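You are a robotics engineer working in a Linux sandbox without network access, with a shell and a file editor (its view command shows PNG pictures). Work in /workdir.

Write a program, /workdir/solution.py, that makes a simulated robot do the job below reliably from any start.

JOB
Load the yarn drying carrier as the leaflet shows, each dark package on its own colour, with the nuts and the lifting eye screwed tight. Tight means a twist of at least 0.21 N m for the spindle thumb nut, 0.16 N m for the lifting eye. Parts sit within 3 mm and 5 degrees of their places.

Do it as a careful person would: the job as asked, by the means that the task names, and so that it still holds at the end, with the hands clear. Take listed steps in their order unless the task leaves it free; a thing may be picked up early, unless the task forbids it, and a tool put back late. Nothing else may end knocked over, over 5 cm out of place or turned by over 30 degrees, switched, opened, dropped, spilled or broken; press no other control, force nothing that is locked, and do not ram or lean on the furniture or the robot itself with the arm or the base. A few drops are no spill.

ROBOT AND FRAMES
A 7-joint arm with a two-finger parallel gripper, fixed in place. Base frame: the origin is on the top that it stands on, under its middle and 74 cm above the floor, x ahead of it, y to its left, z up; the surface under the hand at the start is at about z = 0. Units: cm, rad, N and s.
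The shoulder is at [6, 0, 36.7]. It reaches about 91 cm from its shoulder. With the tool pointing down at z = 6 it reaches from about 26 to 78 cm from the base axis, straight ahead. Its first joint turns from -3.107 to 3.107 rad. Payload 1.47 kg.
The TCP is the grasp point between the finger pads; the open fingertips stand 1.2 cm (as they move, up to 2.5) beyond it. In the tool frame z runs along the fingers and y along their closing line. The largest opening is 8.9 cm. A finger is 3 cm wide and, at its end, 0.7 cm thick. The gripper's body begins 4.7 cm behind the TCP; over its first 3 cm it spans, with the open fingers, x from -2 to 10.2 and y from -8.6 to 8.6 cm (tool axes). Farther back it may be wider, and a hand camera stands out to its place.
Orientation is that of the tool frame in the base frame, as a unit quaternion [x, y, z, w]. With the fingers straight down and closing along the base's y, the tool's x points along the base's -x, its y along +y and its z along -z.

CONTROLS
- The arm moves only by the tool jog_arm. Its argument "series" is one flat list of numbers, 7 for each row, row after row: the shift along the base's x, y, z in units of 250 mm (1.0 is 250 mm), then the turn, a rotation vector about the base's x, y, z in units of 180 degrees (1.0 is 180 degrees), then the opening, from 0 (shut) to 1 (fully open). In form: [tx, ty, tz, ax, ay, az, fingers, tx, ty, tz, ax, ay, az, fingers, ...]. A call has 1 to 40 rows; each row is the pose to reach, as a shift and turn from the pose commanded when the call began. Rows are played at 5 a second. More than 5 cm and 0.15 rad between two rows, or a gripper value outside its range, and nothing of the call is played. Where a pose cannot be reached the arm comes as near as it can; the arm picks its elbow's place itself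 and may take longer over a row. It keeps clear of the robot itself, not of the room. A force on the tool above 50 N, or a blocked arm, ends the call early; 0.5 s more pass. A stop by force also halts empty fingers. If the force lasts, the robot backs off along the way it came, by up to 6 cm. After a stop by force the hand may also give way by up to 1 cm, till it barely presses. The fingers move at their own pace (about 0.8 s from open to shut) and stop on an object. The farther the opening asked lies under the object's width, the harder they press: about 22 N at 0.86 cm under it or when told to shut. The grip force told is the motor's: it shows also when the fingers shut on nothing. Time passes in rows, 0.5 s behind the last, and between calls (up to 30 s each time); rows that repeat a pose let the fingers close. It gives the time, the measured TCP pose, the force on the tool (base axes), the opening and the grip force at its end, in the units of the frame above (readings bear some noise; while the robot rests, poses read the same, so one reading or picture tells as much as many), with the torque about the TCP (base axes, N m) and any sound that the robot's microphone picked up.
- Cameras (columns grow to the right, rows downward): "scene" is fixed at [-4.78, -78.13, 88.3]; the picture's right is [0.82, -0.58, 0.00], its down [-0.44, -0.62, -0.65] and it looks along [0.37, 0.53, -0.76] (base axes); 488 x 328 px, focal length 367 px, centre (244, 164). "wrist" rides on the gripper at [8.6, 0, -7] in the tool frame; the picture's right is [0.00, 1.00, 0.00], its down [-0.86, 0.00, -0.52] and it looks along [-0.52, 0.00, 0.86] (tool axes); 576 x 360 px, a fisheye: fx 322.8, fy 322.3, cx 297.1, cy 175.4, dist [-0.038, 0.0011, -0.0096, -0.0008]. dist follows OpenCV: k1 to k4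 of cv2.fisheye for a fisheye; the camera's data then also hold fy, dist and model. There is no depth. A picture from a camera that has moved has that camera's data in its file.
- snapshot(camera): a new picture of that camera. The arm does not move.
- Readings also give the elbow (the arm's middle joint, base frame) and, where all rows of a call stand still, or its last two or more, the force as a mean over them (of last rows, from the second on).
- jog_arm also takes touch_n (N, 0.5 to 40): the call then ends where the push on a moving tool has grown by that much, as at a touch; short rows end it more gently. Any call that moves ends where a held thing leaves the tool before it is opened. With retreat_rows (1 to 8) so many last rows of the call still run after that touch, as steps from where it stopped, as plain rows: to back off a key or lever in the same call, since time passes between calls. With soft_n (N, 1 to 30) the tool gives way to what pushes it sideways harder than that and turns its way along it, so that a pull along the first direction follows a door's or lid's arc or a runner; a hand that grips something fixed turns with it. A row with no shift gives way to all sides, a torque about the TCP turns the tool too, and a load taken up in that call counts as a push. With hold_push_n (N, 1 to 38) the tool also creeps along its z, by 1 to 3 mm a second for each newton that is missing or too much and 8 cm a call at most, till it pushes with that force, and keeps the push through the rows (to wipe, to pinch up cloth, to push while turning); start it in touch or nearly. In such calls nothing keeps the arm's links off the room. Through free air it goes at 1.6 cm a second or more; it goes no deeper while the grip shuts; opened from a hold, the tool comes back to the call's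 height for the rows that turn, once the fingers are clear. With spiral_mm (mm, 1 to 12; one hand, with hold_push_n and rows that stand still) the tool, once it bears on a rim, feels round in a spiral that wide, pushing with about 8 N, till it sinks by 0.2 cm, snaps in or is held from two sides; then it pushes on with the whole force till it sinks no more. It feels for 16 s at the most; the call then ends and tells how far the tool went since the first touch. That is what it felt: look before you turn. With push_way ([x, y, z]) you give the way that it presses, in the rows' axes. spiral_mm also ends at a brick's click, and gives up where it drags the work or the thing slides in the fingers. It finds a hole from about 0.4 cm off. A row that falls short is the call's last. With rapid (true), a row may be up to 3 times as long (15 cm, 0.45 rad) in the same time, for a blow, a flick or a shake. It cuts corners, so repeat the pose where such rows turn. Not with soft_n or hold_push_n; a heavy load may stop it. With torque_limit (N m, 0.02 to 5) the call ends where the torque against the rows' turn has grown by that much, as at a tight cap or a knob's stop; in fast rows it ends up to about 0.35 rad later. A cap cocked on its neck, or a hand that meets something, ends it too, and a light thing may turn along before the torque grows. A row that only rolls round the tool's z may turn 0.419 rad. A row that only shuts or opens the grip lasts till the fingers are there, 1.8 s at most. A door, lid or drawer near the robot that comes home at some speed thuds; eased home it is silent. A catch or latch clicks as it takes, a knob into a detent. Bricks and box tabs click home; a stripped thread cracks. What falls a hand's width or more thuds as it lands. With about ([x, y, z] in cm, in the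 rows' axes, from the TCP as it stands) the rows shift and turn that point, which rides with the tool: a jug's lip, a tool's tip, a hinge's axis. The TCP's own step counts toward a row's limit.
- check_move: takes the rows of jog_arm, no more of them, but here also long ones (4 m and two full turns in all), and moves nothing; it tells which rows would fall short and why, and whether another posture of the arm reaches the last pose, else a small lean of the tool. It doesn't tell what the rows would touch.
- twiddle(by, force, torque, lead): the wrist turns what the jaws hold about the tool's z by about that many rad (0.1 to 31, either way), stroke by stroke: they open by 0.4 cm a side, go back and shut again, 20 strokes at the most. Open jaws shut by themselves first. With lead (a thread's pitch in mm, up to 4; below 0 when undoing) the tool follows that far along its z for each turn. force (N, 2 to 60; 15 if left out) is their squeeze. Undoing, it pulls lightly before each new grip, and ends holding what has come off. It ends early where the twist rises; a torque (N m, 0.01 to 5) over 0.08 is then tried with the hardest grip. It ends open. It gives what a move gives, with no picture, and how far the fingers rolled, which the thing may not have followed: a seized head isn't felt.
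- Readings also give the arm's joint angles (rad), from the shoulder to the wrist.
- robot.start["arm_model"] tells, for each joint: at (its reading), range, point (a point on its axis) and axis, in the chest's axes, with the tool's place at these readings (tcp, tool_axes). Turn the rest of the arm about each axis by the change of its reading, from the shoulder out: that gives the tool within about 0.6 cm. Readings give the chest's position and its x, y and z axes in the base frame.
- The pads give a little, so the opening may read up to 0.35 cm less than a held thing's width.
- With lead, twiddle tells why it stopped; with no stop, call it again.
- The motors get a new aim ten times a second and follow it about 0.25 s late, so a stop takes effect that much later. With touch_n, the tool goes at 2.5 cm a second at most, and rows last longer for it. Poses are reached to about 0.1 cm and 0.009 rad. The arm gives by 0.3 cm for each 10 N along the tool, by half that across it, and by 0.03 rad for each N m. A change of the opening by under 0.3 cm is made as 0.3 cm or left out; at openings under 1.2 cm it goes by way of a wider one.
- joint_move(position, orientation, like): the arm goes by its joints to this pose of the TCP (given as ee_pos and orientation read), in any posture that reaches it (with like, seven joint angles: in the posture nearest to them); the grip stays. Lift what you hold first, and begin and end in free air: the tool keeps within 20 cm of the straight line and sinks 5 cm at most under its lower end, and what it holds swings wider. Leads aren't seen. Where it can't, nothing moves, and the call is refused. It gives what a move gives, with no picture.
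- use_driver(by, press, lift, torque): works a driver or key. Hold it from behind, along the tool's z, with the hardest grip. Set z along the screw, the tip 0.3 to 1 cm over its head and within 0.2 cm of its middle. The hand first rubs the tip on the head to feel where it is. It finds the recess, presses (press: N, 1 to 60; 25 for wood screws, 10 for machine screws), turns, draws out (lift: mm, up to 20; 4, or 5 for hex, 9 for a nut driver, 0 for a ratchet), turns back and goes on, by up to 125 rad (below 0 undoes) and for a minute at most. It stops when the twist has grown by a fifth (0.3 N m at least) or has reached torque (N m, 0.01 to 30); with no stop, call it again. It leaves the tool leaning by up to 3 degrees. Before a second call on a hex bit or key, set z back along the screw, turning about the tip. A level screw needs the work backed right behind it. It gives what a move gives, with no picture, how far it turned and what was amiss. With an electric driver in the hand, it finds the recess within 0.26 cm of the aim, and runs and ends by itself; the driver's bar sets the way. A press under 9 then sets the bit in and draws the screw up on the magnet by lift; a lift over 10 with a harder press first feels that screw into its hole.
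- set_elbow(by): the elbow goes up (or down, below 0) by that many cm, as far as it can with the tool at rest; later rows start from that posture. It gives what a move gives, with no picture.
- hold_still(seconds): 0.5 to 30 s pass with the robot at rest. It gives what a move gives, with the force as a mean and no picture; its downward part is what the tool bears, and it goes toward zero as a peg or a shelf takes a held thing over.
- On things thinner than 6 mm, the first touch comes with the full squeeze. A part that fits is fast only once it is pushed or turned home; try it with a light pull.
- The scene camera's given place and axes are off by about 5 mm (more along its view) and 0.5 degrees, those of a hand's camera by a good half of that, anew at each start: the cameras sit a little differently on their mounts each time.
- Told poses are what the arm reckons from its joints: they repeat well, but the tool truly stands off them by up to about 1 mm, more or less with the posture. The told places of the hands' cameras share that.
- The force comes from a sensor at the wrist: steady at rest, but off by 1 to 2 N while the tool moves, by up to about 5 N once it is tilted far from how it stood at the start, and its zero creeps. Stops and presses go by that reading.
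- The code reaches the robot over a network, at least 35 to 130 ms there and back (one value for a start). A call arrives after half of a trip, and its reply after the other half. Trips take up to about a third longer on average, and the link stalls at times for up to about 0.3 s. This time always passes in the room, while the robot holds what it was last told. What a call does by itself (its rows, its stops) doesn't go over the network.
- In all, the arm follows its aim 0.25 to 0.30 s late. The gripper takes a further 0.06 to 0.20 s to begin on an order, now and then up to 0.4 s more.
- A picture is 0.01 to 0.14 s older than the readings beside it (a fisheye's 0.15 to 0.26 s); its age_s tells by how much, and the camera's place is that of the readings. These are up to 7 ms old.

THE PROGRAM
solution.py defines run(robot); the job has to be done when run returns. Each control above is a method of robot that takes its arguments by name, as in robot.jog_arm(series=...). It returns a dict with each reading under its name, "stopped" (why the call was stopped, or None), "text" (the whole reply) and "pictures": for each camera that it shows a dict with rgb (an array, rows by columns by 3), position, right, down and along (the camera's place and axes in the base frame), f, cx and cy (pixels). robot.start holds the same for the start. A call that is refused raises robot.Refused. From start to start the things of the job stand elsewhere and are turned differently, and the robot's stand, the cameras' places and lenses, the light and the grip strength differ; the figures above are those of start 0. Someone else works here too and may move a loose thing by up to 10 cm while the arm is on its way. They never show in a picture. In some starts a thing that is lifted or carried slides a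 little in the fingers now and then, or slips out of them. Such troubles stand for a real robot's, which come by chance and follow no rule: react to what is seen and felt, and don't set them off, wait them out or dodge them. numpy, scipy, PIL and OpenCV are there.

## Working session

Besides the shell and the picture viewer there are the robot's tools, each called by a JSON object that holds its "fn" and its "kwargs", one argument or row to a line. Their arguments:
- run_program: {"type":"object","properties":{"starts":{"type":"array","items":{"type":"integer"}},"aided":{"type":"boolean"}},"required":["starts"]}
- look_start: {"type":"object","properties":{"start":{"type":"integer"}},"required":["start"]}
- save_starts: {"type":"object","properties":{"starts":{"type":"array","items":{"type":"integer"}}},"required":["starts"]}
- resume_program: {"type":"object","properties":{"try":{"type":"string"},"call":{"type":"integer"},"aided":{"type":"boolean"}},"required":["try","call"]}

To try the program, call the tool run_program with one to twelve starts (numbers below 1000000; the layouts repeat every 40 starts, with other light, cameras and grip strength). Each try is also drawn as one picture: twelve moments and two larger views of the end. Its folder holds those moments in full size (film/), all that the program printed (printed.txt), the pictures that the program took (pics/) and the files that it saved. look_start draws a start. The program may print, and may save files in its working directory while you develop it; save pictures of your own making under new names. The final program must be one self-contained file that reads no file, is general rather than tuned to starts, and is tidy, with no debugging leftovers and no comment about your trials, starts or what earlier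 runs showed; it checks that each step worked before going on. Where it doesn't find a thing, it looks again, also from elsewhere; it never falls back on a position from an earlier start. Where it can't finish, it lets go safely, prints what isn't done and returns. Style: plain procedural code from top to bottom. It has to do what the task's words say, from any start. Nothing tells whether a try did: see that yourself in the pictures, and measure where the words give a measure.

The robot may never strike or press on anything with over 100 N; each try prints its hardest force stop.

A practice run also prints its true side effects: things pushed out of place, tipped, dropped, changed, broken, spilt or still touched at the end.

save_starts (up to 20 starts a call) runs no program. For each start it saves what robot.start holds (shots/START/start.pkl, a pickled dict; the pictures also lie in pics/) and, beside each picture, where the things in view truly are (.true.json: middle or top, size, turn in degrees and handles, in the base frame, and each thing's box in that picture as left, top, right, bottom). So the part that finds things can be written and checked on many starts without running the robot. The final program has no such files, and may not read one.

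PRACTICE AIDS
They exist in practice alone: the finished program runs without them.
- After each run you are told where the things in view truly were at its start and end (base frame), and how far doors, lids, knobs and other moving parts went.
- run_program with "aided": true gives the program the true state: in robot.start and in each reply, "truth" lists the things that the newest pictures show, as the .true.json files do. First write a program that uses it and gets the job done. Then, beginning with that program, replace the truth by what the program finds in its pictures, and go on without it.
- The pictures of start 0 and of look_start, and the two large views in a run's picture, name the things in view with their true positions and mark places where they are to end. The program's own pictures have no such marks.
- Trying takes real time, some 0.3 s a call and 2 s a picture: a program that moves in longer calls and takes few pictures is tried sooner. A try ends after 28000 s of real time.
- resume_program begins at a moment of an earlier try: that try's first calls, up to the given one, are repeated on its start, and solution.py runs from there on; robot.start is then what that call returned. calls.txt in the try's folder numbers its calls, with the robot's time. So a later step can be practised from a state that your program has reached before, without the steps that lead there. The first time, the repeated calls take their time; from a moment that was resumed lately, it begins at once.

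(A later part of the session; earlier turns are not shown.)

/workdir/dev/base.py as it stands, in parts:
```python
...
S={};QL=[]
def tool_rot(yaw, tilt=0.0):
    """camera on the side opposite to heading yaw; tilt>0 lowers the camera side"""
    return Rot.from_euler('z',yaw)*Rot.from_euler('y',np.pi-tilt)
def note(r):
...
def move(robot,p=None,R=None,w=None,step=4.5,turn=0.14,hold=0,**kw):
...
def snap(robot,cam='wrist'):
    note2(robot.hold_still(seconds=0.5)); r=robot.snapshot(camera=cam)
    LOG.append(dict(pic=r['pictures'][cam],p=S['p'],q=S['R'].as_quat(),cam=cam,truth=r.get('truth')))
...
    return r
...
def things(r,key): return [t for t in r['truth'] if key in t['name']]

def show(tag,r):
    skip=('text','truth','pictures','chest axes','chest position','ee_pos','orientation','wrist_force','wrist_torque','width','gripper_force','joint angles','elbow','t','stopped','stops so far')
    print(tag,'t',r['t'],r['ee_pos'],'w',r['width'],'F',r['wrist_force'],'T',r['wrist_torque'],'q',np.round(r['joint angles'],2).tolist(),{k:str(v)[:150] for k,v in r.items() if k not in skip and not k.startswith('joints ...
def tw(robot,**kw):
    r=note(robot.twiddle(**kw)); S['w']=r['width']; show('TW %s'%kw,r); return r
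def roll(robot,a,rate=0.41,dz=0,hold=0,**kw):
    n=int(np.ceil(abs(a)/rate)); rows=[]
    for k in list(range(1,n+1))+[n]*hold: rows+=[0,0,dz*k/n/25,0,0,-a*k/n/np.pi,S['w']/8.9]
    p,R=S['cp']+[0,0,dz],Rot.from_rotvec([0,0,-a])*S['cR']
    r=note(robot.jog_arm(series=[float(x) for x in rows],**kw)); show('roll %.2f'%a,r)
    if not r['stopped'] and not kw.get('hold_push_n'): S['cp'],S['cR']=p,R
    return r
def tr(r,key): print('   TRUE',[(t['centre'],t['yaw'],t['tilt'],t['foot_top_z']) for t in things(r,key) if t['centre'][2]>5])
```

View /tmp/a.png

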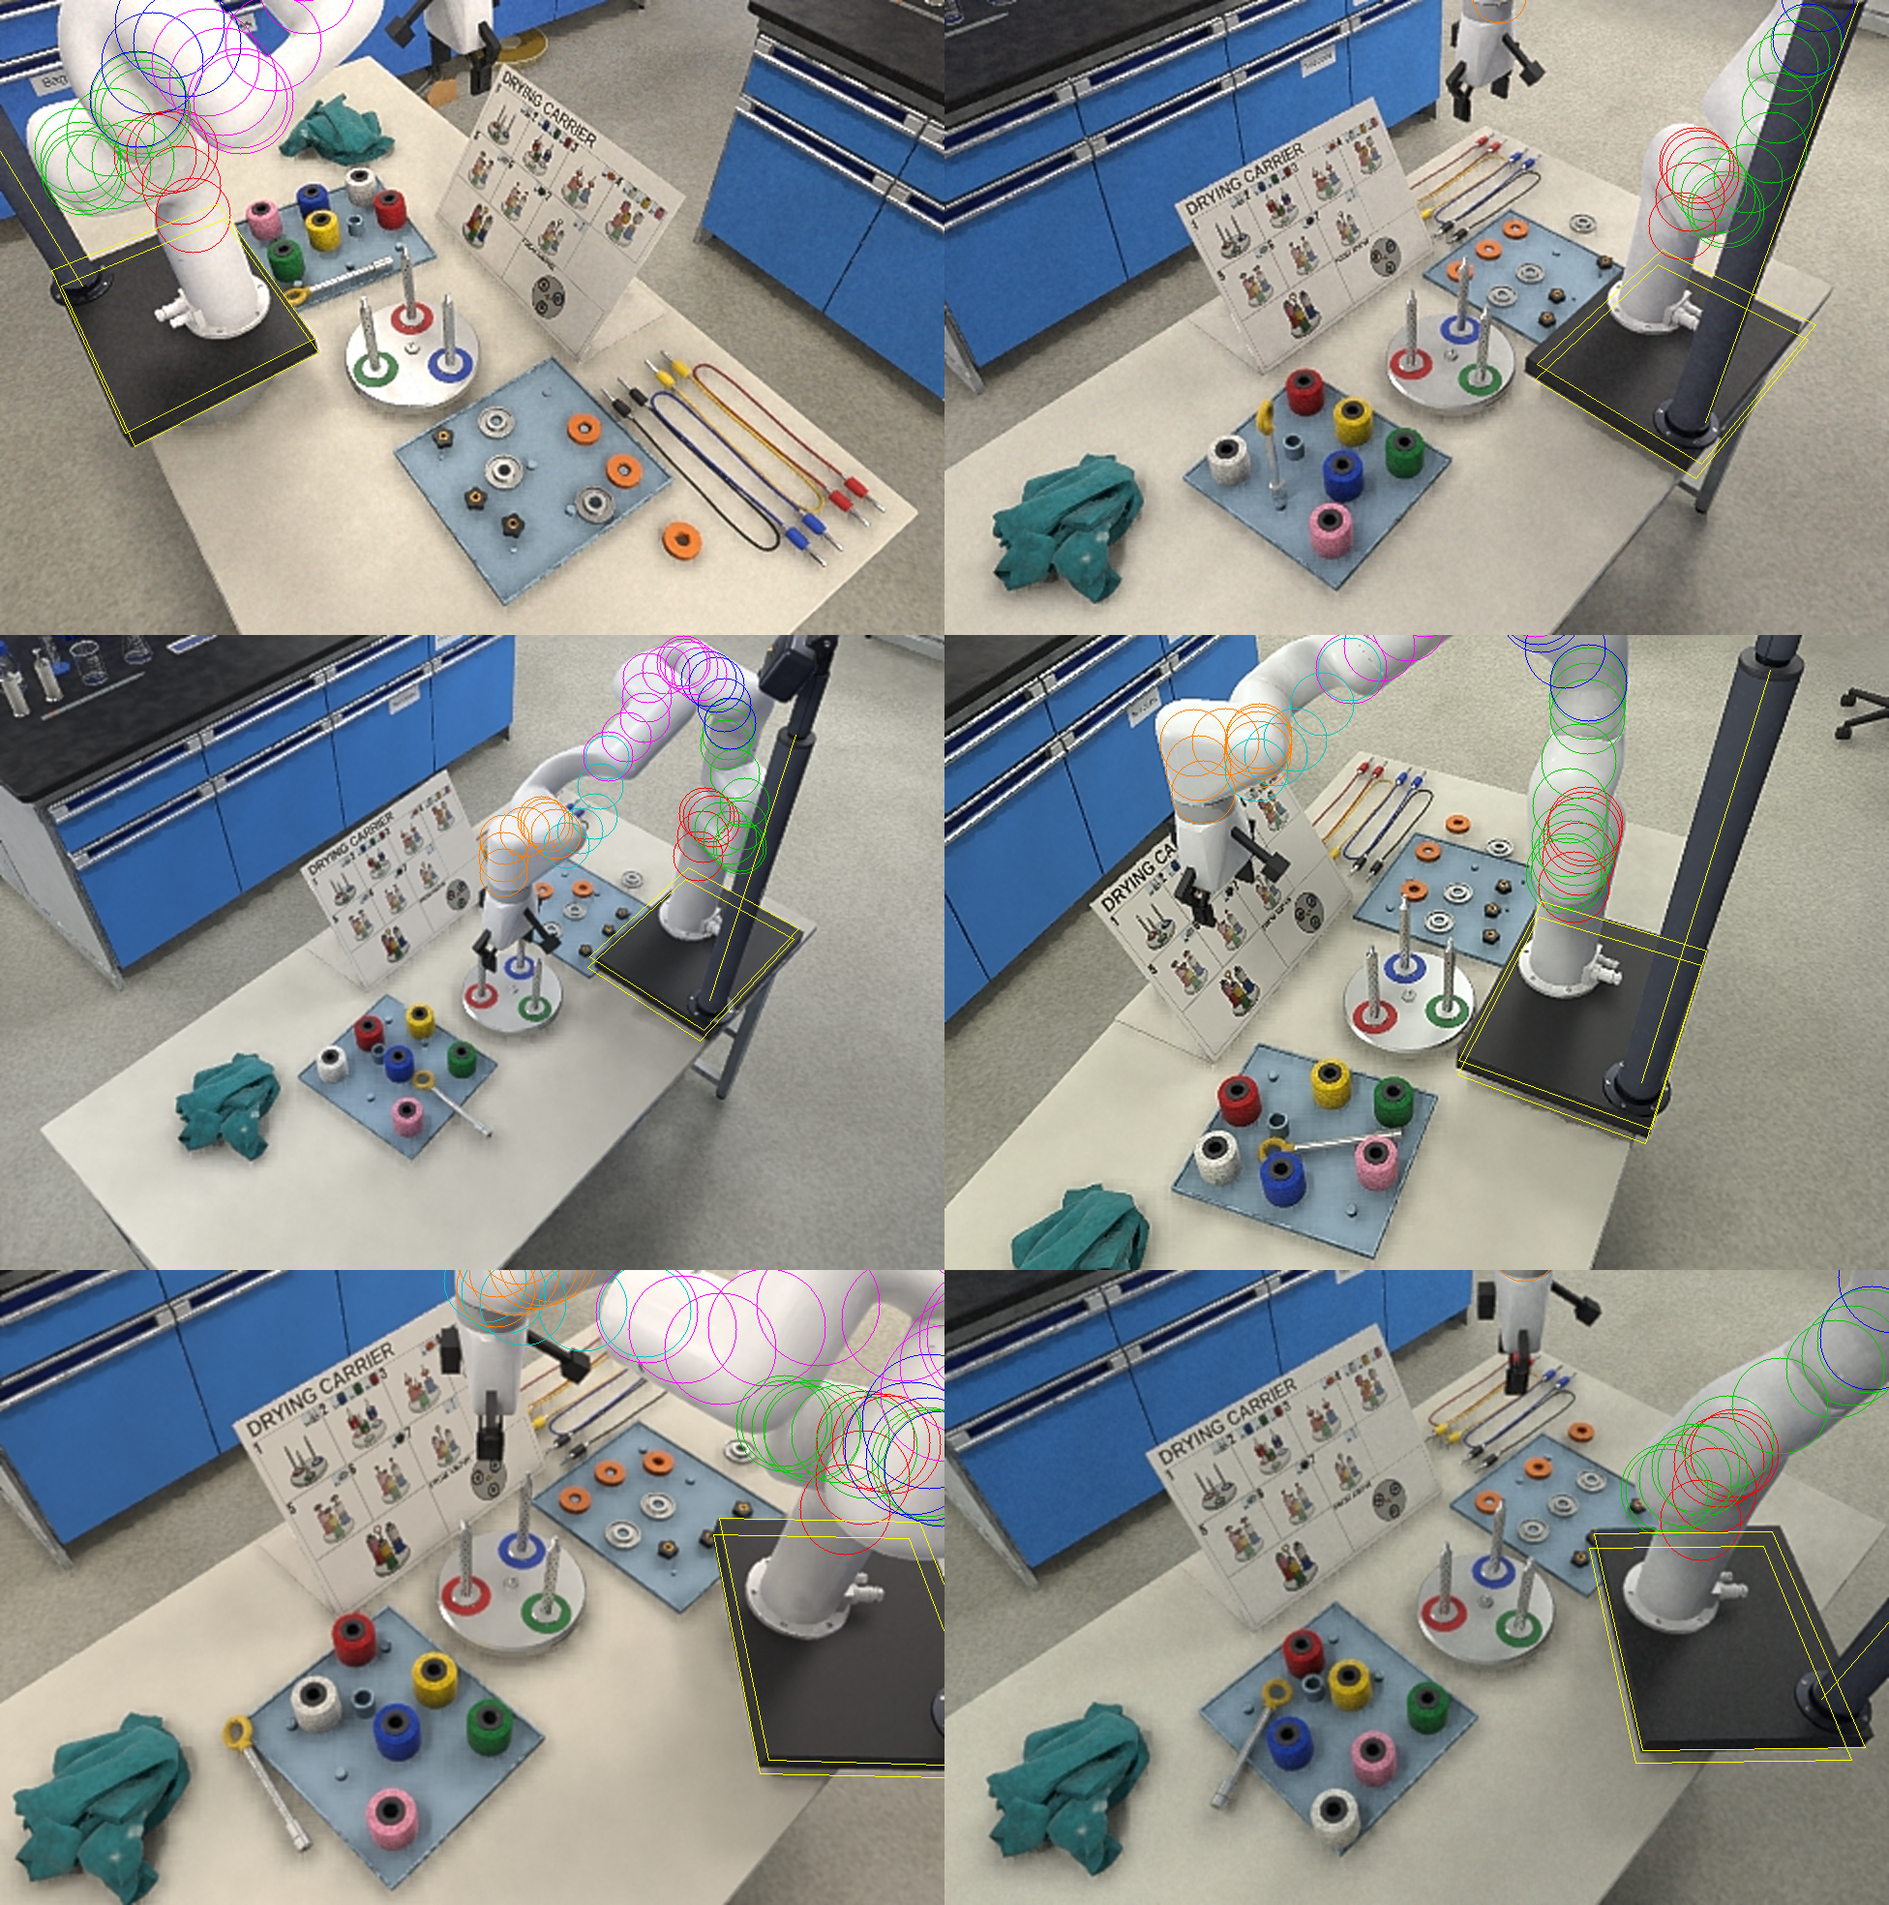

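```bash
cd /workdir; ls; ls dev runs; cat dev/base.py dev/ik.py dev/cam.py
```

```text
dev
pics
runs
shots
solution.py
start0
dev:
base.py
cam.py
e1.py
ik.py
kin.py
mont.py
ov.py

runs:
002_start1
004_start0
005_start24
006_start33
007_start33
008_start33
009_start0
009_start13
009_start24
import pickle, time
import numpy as np, cv2
from scipy.spatial.transform import Rotation as Rot
S={};QL=[]
def tool_rot(yaw, tilt=0.0):
    """camera on the side opposite to heading yaw; tilt>0 lowers the camera side"""
    return Rot.from_euler('z',yaw)*Rot.from_euler('y',np.pi-tilt)
def note(r):
    S['r']=r; S['p']=np.array(r['ee_pos'],float); S['R']=Rot.from_quat(r['orientation']); S['cp'],S['cR']=S['p'],S['R']; return r
def move(robot,p=None,R=None,w=None,step=4.5,turn=0.14,hold=0,**kw):
    p0,R0=S['cp'],S['cR']
    p=p0 if p is None else np.array(p,float); R=R0 if R is None else R
    if w is not None: S['w']=w
    d=p-p0; rv=(R*R0.inv()).as_rotvec()
    n=max(1,int(np.ceil(max(np.linalg.norm(d)/step,np.linalg.norm(rv)/turn))))
    if n>40:
        move(robot,p0+d/2,Rot.from_rotvec(rv/2)*R0,None,step,turn,**kw)
        return move(robot,p,R,None,step,turn,hold,**kw)
    rows=[]
    for k in list(range(1,n+1))+[n]*hold:
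        rows+=list(d*k/n/25)+list(rv*k/n/np.pi)+[min(1,max(0,S['w']/8.9))]
    r=note(robot.jog_arm(series=[float(x) for x in rows],**kw))
    if not r['stopped'] and not kw.get('hold_push_n') and np.linalg.norm(S['p']-p)<0.5: S['cp'],S['cR']=p,R
    QL.append((p0,R0.as_quat(),p,R.as_quat(),r['joint angles']))
    show('move',r)
    return r
LOG=[]
def snap(robot,cam='wrist'):
    note2(robot.hold_still(seconds=0.5)); r=robot.snapshot(camera=cam)
    LOG.append(dict(pic=r['pictures'][cam],p=S['p'],q=S['R'].as_quat(),cam=cam,truth=r.get('truth')))
    pickle.dump(QL,open('ql.pkl','wb'));pickle.dump(LOG,open('log.pkl','wb'))
    return r
def check(robot,poses):
    rows=[]
    for p,R in poses: rows+=list((np.array(p)-S['p'])/25)+list((R*S['R'].inv()).as_rotvec()/np.pi)+[S['w']/8.9]
    t=time.time(); r=robot.check_move(series=[float(x) for x in rows]); print('CHECK',[np.round(p,1).tolist() for p,R in poses],{k:v for k,v in r.items() if k not in('truth','pictures','text')},r['text'],'%.2f'%(time.time()-t)); return r
def jmove(robot,p,R,q=None):
    t=time.time()
    try:
        kw={} if q is None else dict(like=[float(x) for x in q])
        r=note(robot.joint_move(position=[float(x) for x in p],orientation=[float(x) for x in R.as_quat()],**kw))
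        print('JM',np.round(p,1),None if q is None else np.round(q,2),'->',r['ee_pos'],r['joint angles'],r['stopped'],r['t'],'%.2f'%(time.time()-t), [k for k in r if k not in robot.start]); return r
    except robot.Refused as e:
        print('JM refused',np.round(p,1),None if q is None else np.round(q,2),e,'%.2f'%(time.time()-t))
def near(p,R,q):
    Q=postures(np.array(p,float),R.as_matrix()); return Q[np.argmin(np.abs(Q-q).sum(1))]

def note2(r):
    S['r']=r; S['p']=np.array(r['ee_pos'],float); S['R']=Rot.from_quat(r['orientation']); return r
def things(r,key): return [t for t in r['truth'] if key in t['name']]

def show(tag,r):
    skip=('text','truth','pictures','chest axes','chest position','ee_pos','orientation','wrist_force','wrist_torque','width','gripper_force','joint angles','elbow','t','stopped','stops so far')
    print(tag,'t',r['t'],r['ee_pos'],'w',r['width'],'F',r['wrist_force'],'T',r['wrist_torque'],'q',np.round(r['joint angles'],2).tolist(),{k:str(v)[:150] for k,v in r.items() if k not in skip and not k.startswith('joints allow')} or '')
def tw(robot,**kw):
    r=note(robot.twiddle(**kw)); S['w']=r['width']; show('TW %s'%kw,r); return r
def roll(robot,a,rate=0.41,dz=0,hold=0,**kw):
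    n=int(np.ceil(abs(a)/rate)); rows=[]
    for k in list(range(1,n+1))+[n]*hold: rows+=[0,0,dz*k/n/25,0,0,-a*k/n/np.pi,S['w']/8.9]
    p,R=S['cp']+[0,0,dz],Rot.from_rotvec([0,0,-a])*S['cR']
    r=note(robot.jog_arm(series=[float(x) for x in rows],**kw)); show('roll %.2f'%a,r)
    if not r['stopped'] and not kw.get('hold_push_n'): S['cp'],S['cR']=p,R
    return r
def tr(r,key): print('   TRUE',[(t['centre'],t['yaw'],t['tilt'],t['foot_top_z']) for t in things(r,key) if t['centre'][2]>5])
SHOULDER=np.array([6.0,0.0,36.7])
LIMITS=np.array([[-3.054,3.054],[-2.025,2.059],[-3.054,3.054],[-0.052,3.159],[-3.054,3.054],[-1.658,3.107],[-3.054,3.054]])
def rz(a):
    a=np.asarray(a,float);c,s=np.cos(a),np.sin(a);o,z=np.ones_like(a),np.zeros_like(a)
    return np.stack([c,-s,z,s,c,z,z,z,o],-1).reshape(a.shape+(3,3))
def ry(a):
    a=np.asarray(a,float);c,s=np.cos(a),np.sin(a);o,z=np.ones_like(a),np.zeros_like(a)
    return np.stack([c,z,s,z,o,z,-s,z,c],-1).reshape(a.shape+(3,3))
def frames(q):
    q=np.asarray(q,float);R=[rz(q[...,0])]
    for i in range(1,7): R.append(R[-1]@(ry if i%2 else rz)(q[...,i]))
    p3=SHOULDER+R[1]@[0,0,29.3];p4=p3+R[2]@[5.25,0,0];p5=p4+R[3]@[-7.75,0,34.25];p7=p5+R[5]@[-7.6,0,9.7]
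    s=np.broadcast_to(SHOULDER,p3.shape)
    return R,[s,s,p3,p4,p5,p5,p7],p7+R[6]@[0,0,15.0],R[6]*[-1,-1,1]
def wrap(a): return (a+np.pi)%(2*np.pi)-np.pi
def postures(p,R,q7=None):
    q7=np.arange(-3.0,3.01,0.05) if q7 is None else np.atleast_1d(q7)
    R6=(R*[-1,-1,1])@rz(-q7)
    W=p-15.0*R[:,2]-R6@[-7.6,0,9.7]-SHOULDER
    d=np.linalg.norm(W,axis=1);a=np.hypot(5.25,29.3);b=np.hypot(7.75,34.25)
    c=(d*d-a*a-b*b)/(2*a*b);ok=np.abs(c)<1
    q4=np.arccos(np.clip(c,-1,1))+np.arctan2(5.25,29.3)+np.arctan2(7.75,34.25)
    w4=np.array([-7.75,0,34.25])+np.einsum('nji,j->ni',ry(q4),[5.25,0,29.3])
    w6=np.einsum('nji,nj->ni',R6,W)
    h=np.hypot(w6[:,0],w6[:,2]);ok&=np.abs(w4[:,2])<h
    out=[]
    for s in (1,-1):
        q6=-np.arctan2(w6[:,0],w6[:,2])+s*np.arccos(np.clip(w4[:,2]/h,-1,1))
        w5=np.einsum('nij,nj->ni',ry(q6),w6)
        q5=np.arctan2(w4[:,1],w4[:,0])-np.arctan2(w5[:,1],w5[:,0])
        R3=R6@ry(-q6)@rz(-q5)@ry(-q4)
        for t in (1,-1):
            q2=t*np.arccos(np.clip(R3[:,2,2],-1,1))
            q1=np.arctan2(t*R3[:,1,2],t*R3[:,0,2]);q3=np.arctan2(t*R3[:,2,1],-t*R3[:,2,0])
            out.append(np.stack([q1,q2,q3,q4,wrap(q5),wrap(q6),q7],1)[ok])
    q=np.concatenate(out)
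    return q[((q>LIMITS[:,0])&(q<LIMITS[:,1])).all(1)]
import numpy as np,cv2,pickle
def axes(c): return np.array([c['right'],c['down'],c['along']],float)
def project(c,P):
    v=(np.asarray(P,float)-c['position'])@axes(c).T
    if c.get('model')=='fisheye':
        r=np.hypot(v[...,0],v[...,1])+1e-12; t=np.arctan2(r,v[...,2]); k=c['dist']; t2=t*t
        s=t*(1+t2*(k[0]+t2*(k[1]+t2*(k[2]+t2*k[3]))))/r
        return np.stack([c['cx']+c['f']*s*v[...,0],c['cy']+c['fy']*s*v[...,1]],-1)
    return np.stack([c['cx']+c['f']*v[...,0]/v[...,2],c['cy']+c['f']*v[...,1]/v[...,2]],-1)
def rays(c,uv):
    uv=np.asarray(uv,float)
    x=(uv[...,0]-c['cx'])/c['f']; y=(uv[...,1]-c['cy'])/c.get('fy',c['f'])
    if c.get('model')=='fisheye':
        d=np.hypot(x,y)+1e-12; t=d.copy(); k=c['dist']
        for _ in range(12):
            t2=t*t; t=d/(1+t2*(k[0]+t2*(k[1]+t2*(k[2]+t2*k[3]))))
        v=np.stack([x*np.sin(t)/d,y*np.sin(t)/d,np.cos(t)],-1)
    else:
        v=np.stack([x,y,np.ones_like(x)],-1); v/=np.linalg.norm(v,axis=-1,keepdims=True)
    return v@axes(c)
def onz(c,uv,z):
    d=rays(c,uv); return c['position']+d*((z-c['position'][2])/d[...,2])[...,None]
def tri(obs):
    A=np.zeros((3,3));b=np.zeros(3)
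    for c,uv in obs:
        d=rays(c,uv);M=np.eye(3)-np.outer(d,d);A+=M;b+=M@c['position']
    p=np.linalg.solve(A,b); return p,[np.round(project(c,p)-uv,1) for c,uv in obs]
def ortho(c,centre,z,half,res):
    g=np.arange(-half,half,res)
    X,Y=np.meshgrid(centre[0]+g,centre[1]-g)
    uv=project(c,np.stack([X,Y,np.full_like(X,z)],-1)).astype(np.float32)
    return cv2.remap(c['rgb'],uv[...,0],uv[...,1],cv2.INTER_CUBIC)
```

View /workdir/start0/pics/000_scene.png

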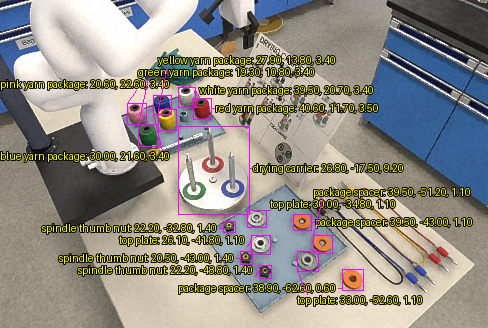

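View /workdir/start0/pics/000_wrist.png

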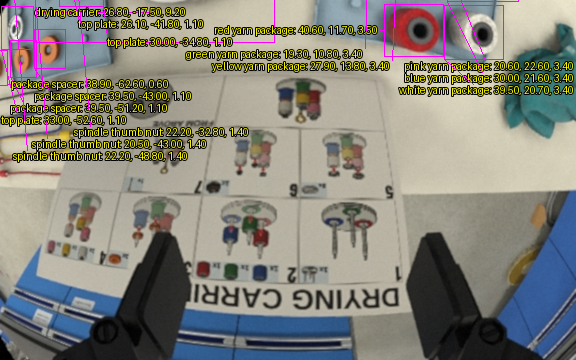

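```bash
cd /workdir; cat dev/mont.py dev/ov.py; ls shots/0 shots/0/pics; python3 - <<'E'
import pickle,cv2,numpy as np,json
ims=[]
for n in range(40):
    if n==5: continue
    s=pickle.load(open(f'shots/{n}/start.pkl','rb'))
    im=s['pictures']['scene']['rgb'][:,:,::-1].copy()
    cv2.putText(im,str(n),(5,25),0,0.9,(0,255,255),2)
    ims.append(im)
ims.append(ims[0]*0)
for k in range(0,40,12):
    sub=ims[k:k+12]
    while len(sub)<12: sub.append(ims[0]*0)
    cv2.imwrite(f'/tmp/m{k//12}.png',np.vstack([np.hstack(sub[i:i+4]) for i in range(0,12,4)]))
print(json.load(open('shots/0/pics/000_scene.true.json')) if 0 else open('shots/0/pics/000_scene.true.json').read()[:900])
E
```

```text
import sys,pickle,numpy as np,cv2
def mont(ims,out,cols=2,s=1.6):
    ims=[cv2.resize(i,None,fx=s,fy=s,interpolation=cv2.INTER_CUBIC) for i in ims]
    h=max(i.shape[0] for i in ims); w=max(i.shape[1] for i in ims)
    rows=(len(ims)+cols-1)//cols
    W=np.zeros((rows*h,cols*w,3),np.uint8)
    for k,i in enumerate(ims): W[(k//cols)*h:(k//cols)*h+i.shape[0],(k%cols)*w:(k%cols)*w+i.shape[1]]=i
    cv2.imwrite(out,W[:,:,::-1])
if __name__=='__main__':
    L=pickle.load(open(sys.argv[1]+'/log.pkl','rb'))
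    idx=[int(x) for x in sys.argv[2].split(',')]
    mont([L[i]['pic']['rgb'] for i in idx],'/tmp/a.png',int(sys.argv[3]) if len(sys.argv)>3 else 2,float(sys.argv[4]) if len(sys.argv)>4 else 1.6)
import sys; sys.path.insert(0,'/workdir/dev')
from cam import *
from mont import mont
exec(open('/workdir/dev/ik.py').read())
LINKS=[(0,(0,0,-10),(0,0,0),5.0),(0,(0,-1,0),(0,4,0),5.0),
 (1,(0,4,0),(0,9.5,0),5.0),(1,(0,9.5,0),(0,8,9),4.5),(1,(0,8,9),(0,0,16),4.5),(1,(0,0,16),(0,0,20),4.5),
 (2,(0,0,-9),(5.25,0,0),4.5),(2,(5.25,0,0),(5.25,-4,0),4.5),
 (3,(0,-4,0),(0,-8,0),4.5),(3,(0,-8,0),(-7.75,-5,7),4.0),(3,(-7.75,-5,7),(-7.75,0,12),4.0),(3,(-7.75,0,12),(-7.75,0,20),4.0),
 (4,(0,0,-14),(0,6,-6),3.6),(4,(0,6,-6),(0,6,0),3.6),
 (5,(0,-1,0),(0,3,0),4.0),(5,(0,0,0),(-7.6,0,0),4.0),(5,(-7.6,0,0),(-7.6,0,7),4.0)]
if __name__=='__main__':
  ims=[]
  for i in (0,21,24,18,31,12):
    s=pickle.load(open(f'/workdir/shots/{i}/start.pkl','rb')); c=s['pictures']['scene']; K=2
    im=cv2.resize(c['rgb'],None,fx=K,fy=K,interpolation=cv2.INTER_CUBIC); R,P,_,_=frames(s['joint angles'])
    cols=[(255,0,0),(0,200,0),(0,0,255),(255,0,255),(0,200,200),(255,128,0)]
    pj=lambda p:tuple(int(x) for x in (project(c,p)+.5)*K)
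    for l,a,b,r in LINKS:
        for t in (0,.5,1):
            p=P[l]+R[l]@(np.array(a)*(1-t)+np.array(b)*t); d=(p-c['position'])@c['along']
            cv2.circle(im,pj(p),int(r*c['f']/d*K),cols[l],1)
    for z in (6.3,9.7):
        q=[(13.5,-13.5,z),(13.5,22,z),(-13.5,22,z),(-13.5,-13.5,z)]
        for a,b in zip(q,q[1:]+q[:1]): cv2.line(im,pj(a),pj(b),(255,255,0),1)
    cv2.line(im,pj((-10.5,15.5,10)),pj((-10.5,15.5,70)),(255,255,0),1)
    ims.append(im)
  mont(ims,'/tmp/a.png',2,1)
shots/0:
pics
start.pkl

shots/0/pics:
000_scene.json
000_scene.png
000_scene.true.json
000_wrist.json
000_wrist.png
000_wrist.true.json
{"time_s": 0.0, "things": [{"name": "drying carrier", "centre": [26.8, -17.5, 9.2], "size": [21.0, 21.0, 18.3], "yaw": -91.0, "tilt": 0, "foot_top_z": [0.0, 18.3], "box": [178, 126, 249, 214]}, {"name": "red yarn package", "centre": [40.6, 11.7, 3.5], "size": [5.7, 5.7, 5.8], "yaw": -114.0, "tilt": 3, "foot_top_z": [0.4, 6.5], "box": [193, 98, 211, 119]}, {"name": "pink yarn package", "centre": [20.6, 22.6, 3.4], "size": [5.7, 5.7, 5.8], "yaw": -96.0, "tilt": 0, "foot_top_z": [0.5, 6.3], "box": [127, 103, 146, 124]}, {"name": "package spacer", "centre": [38.9, -62.6, 0.6], "size": [4.9, 4.7, 1.2], "yaw": 130.0, "tilt": 0, "foot_top_z": [0.0, 1.2], "box": [342, 269, 363, 290]}, {"name": "top plate", "centre": [30.0, -34.8, 1.1], "size": [5.3, 5.0, 1.2], "yaw": -90.0, "tilt": 0, "foot_top_z": [0.5, 1.7], "box": [247, 210, 266, 227]}, {"name": "green yarn package", "centre": [19.3, 10.8, 3.
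```

View /tmp/m0.png

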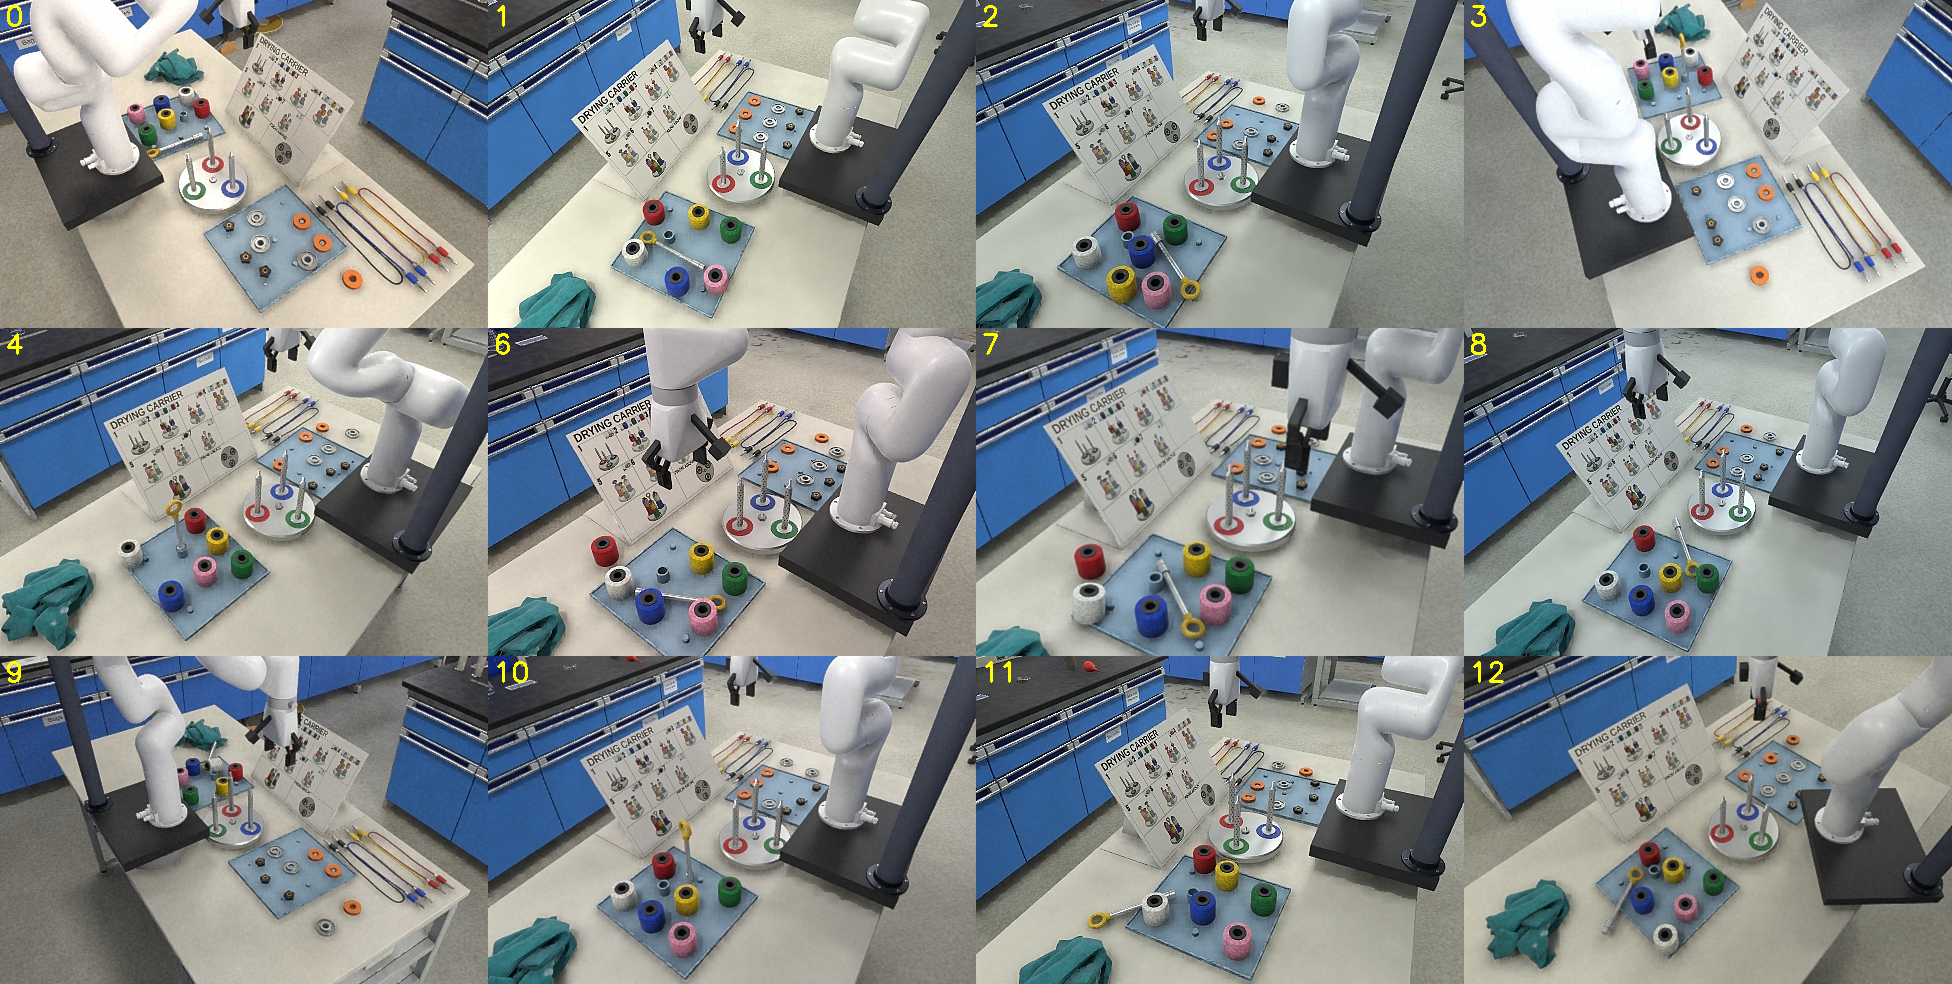

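```bash
cd /workdir; tail -5 runs/006_start33/calls.txt | cut -c1-200; sed -n 100,106p runs/006_start33/calls.txt | cut -c1-200; grep -h -i -E "JM|TW" runs/00[6-9]*/printed.txt | cut -c1-330 | head -40
cat > dev/e1.py <<'E'
def run(robot):
    note(robot.start); S['w']=5.0
    r=snap(robot)
    sp=np.array([39.9,18.25])
    R=tool_rot(np.pi-0.9)
    move(robot,[35,0,33],tool_rot(np.pi-0.3)); move(robot,[20.5,-21.2,30],R); move(robot,[20.5,-21.2,12],R)
    r=snap(robot); n=min(things(r,'nut'),key=lambda t:np.hypot(t['centre'][0]-20.5,t['centre'][1]+21.2)); print(n)
    x,y=n['centre'][:2]
    move(robot,[x,y,6],R,w=4.4); snap(robot); move(robot,[x,y,3.15],R,step=1.5); move(robot,w=0); move(robot,[x,y,7],step=1); snap(robot)
    move(robot,[x,y,28],step=3); move(robot,[35,0,30],tool_rot(np.pi),step=3)
    R=tool_rot(np.pi+0.49+2.5)
    move(robot,[*sp,26],tool_rot(np.pi+0.49+1.2),step=3); move(robot,[*sp,24],R); r=snap(robot); print([ (t['name'],t['centre'],t['yaw']) for t in r['truth'] if t['centre'][2]>5])
    move(robot,[*sp,21.6]); move(robot,[*sp,19.5],touch_n=4,step=0.3)
    r=snap(robot); tr(r,'nut')
    move(robot,hold=5,hold_push_n=5,spiral_mm=3)
    r=snap(robot); tr(r,'nut')
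    for k in range(10):
        r=roll(robot,5.03,dz=-0.1,torque_limit=0.15)
        if r['stopped']: break
        move(robot,w=4.2); roll(robot,-5.03); move(robot,w=0)
        if k in (0,1,4): r=snap(robot); tr(r,'nut')
    r=robot.hold_still(seconds=0.5); show('still',r)
    r=snap(robot); tr(r,'nut')
    tw(robot,by=3,torque=0.3,lead=1.25); print(S['r']['text'])
    r=snap(robot); tr(r,'nut')
    move(robot,w=0)
    for k in range(4):
        r=roll(robot,0.1,rate=0.02,torque_limit=0.3); r=robot.hold_still(seconds=0.5); show('still',r)
        if abs(r['wrist_torque'][2])>0.3: break
    move(robot,w=5); move(robot,S['p']+[0,0,8]); r=snap(robot); tr(r,'nut')
E
cat dev/base.py dev/ik.py dev/e1.py > solution.py; (timeout 200 top -b -d 10 -w 150 | grep -E "^ +[0-9]+ " | awk '$9>5' > /tmp/top.txt &)
```

```text
100 129.1 s snapshot
101 131.1 s jog_arm
102 132.4 s jog_arm
103 133.5 s hold_still
104 133.7 s snapshot
100 129.1 s snapshot
101 131.1 s jog_arm
102 132.4 s jog_arm
103 133.5 s hold_still
104 133.7 s snapshot
JM [36  0 34] [-0.   -0.6   0.    2.54  0.    1.2  -0.  ] -> [36.03, 0.01, 34.0] [0.0, -0.606, 0.0, 2.545, -0.002, 1.203, -0.003] None 3.4 3.46 []
TW {'by': 3, 'lead': 1.25, 'torque': 0.3} {'stopped': None, 't': 174.4, 'ee_pos': [39.81, 18.18, 20.81], 'orientation': [0.917, -0.399, -0.003, 0.002], 'wrist_force': [-0.2, -0.4, -0.1], 'mean force': [-0.06, -0.39, -0.2], 'wrist_torque': [0.06, -0.02, 0.0], 'width': 4.64, 'gripper_force': 0.0, 'joint angles': [-0.379, -0.136, 0
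TW {'by': 31, 'lead': 1.25, 'torque': 0.3} {'stopped': None, 't': 240.5, 'ee_pos': [39.83, 18.25, 20.48], 'orientation': [-0.265, 0.964, -0.004, 0.003], 'wrist_force': [0.2, -0.3, -0.2], 'mean force': [0.16, -0.29, -0.11], 'wrist_torque': [0.04, 0.03, 0.0], 'width': 4.73, 'gripper_force': 0.1, 'joint angles': [-0.098, -0.103, 0.
move t 154.2 [39.87, 18.32, 19.47] w 1.04 F [-0.2, -0.4, 0.6] T [0.01, 0.01, 0.0] q [0.1, -0.06, 0.39, 2.52, 0.04, 0.68, -2.23] {'mean force': '[-0.52, -0.72, 2.0]', 'the tool went since the first touch': '[0.01, -0.02, -1.09]', 'stopped in row 4': 'it sank and bears again, or is held from two sides; the commanded pose is now th
TW {'by': 6, 'lead': 1.25, 'torque': 0.3} t 197.3 [39.72, 18.16, 19.49] w 1.39 F [0.2, -0.5, -0.1] T [0.07, 0.04, 0.0] q [0.14, -0.07, 0.36, 2.54, 0.04, 0.67, 1.3] {'mean force': '[0.56, -0.1, -0.26]', 'fingers rolled': '6.004', 'strokes': '3'}
JM [36  0 40] [-0.   -0.62  0.    2.38  0.    1.38 -0.  ] -> [36.04, -0.05, 39.94] [-0.002, -0.616, -0.003, 2.381, 0.003, 1.379, -0.005] None 4.5 4.29 []
JM [ 30 -12  30] None -> [29.93, -11.99, 30.01] [-0.162, -0.733, -0.276, 2.717, -0.194, 1.147, -0.291] None 5.7 1.46 []
JM [ 27 -17  12] None -> [29.64, -15.62, 17.05] [0.038, -0.384, -0.719, 2.848, -0.361, 0.658, -0.346] the force on the tool passed its limit at 50 N (the readings are from after the stop); the commanded pose is now the measured one 7.2 2.89 ['stops so far']
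JM [ 30 -12  30] None -> [29.96, -11.99, 30.02] [-0.143, -0.742, -0.286, 2.721, -0.213, 1.147, -0.271] None 8.5 2.04 ['stops so far']
JM [ 56 -12  10] None -> [56.03, -11.97, 9.99] [-0.253, 0.517, 0.019, 2.066, -0.019, 0.555, -0.218] None 10.7 3.50 ['stops so far']
JM [ 30 -12  30] None -> [29.95, -12.03, 30.04] [-0.431, -0.71, -0.031, 2.723, -0.021, 1.126, -0.449] None 12.8 3.12 ['stops so far']
JM [36  3 12] [ 0.1  -0.06 -0.    2.85 -0.    0.35 -0.4 ] -> [36.06, 3.0, 11.99] [0.072, -0.054, 0.03, 2.848, 0.012, 0.347, -0.408] None 14.5 2.51 ['stops so far']
JM [ 30 -42  12] [-1.05  0.4   0.    2.19 -0.    0.56 -0.25] -> [30.06, -42.05, 12.03] [-1.031, 0.398, -0.019, 2.187, 0.017, 0.56, -0.267] None 16.5 2.51 ['stops so far']
JM [36  0 40] [-0.   -0.62  0.    2.38  0.    1.38 -0.  ] -> [35.98, 0.02, 40.02] [0.0, -0.62, 0.003, 2.382, -0.002, 1.379, -0.002] None 4.6 4.04 []
JM [36  0 40] [-0.   -0.62  0.    2.38  0.    1.38 -0.  ] -> [35.97, -0.03, 39.95] [0.005, -0.623, -0.005, 2.386, -0.003, 1.374, 0.003] None 4.0 3.22 []
JM [34 -6 36] [ 1.09 -1.2  -0.81  2.45 -0.75  1.7   0.6 ] -> [34.03, -6.01, 35.98] [1.091, -1.201, -0.815, 2.452, -0.754, 1.698, 0.609] None 6.0 2.42 []
JM [34 -6 36] [ 2.09 -2.01 -0.46  2.31 -1.05  2.65  1.3 ] -> [34.02, -5.96, 36.01] [1.436, -1.546, -0.798, 2.403, -0.932, 2.035, 0.86] None 7.2 2.03 []
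JM [34 -6 36] [-1.91 -0.72  1.11  2.15 -2.5  -1.41  1.3 ] -> [34.03, -6.0, 35.98] [-1.899, -0.714, 1.115, 2.145, -2.506, -1.4, 1.312] None 14.4 9.50 []
JM [34 -6 36] [-1.58 -0.37  1.08  2.1  -2.8  -1.24  1.3 ] -> [34.02, -6.05, 36.0] [-1.581, -0.363, 1.084, 2.098, -2.801, -1.241, 1.306] None 15.6 1.98 []
TW {'by': 6} t 37.3 [20.06, -5.95, 21.01] w 0.0 F [-0.1, 0.0, 0.0] T [0.01, -0.02, 0.0] q [-1.03, -0.44, 0.46, 2.8, -2.87, -0.77, 1.39] {'mean force': '[-0.15, -0.06, 0.05]', 'fingers rolled': '0.0', 'strokes': '0'}
```

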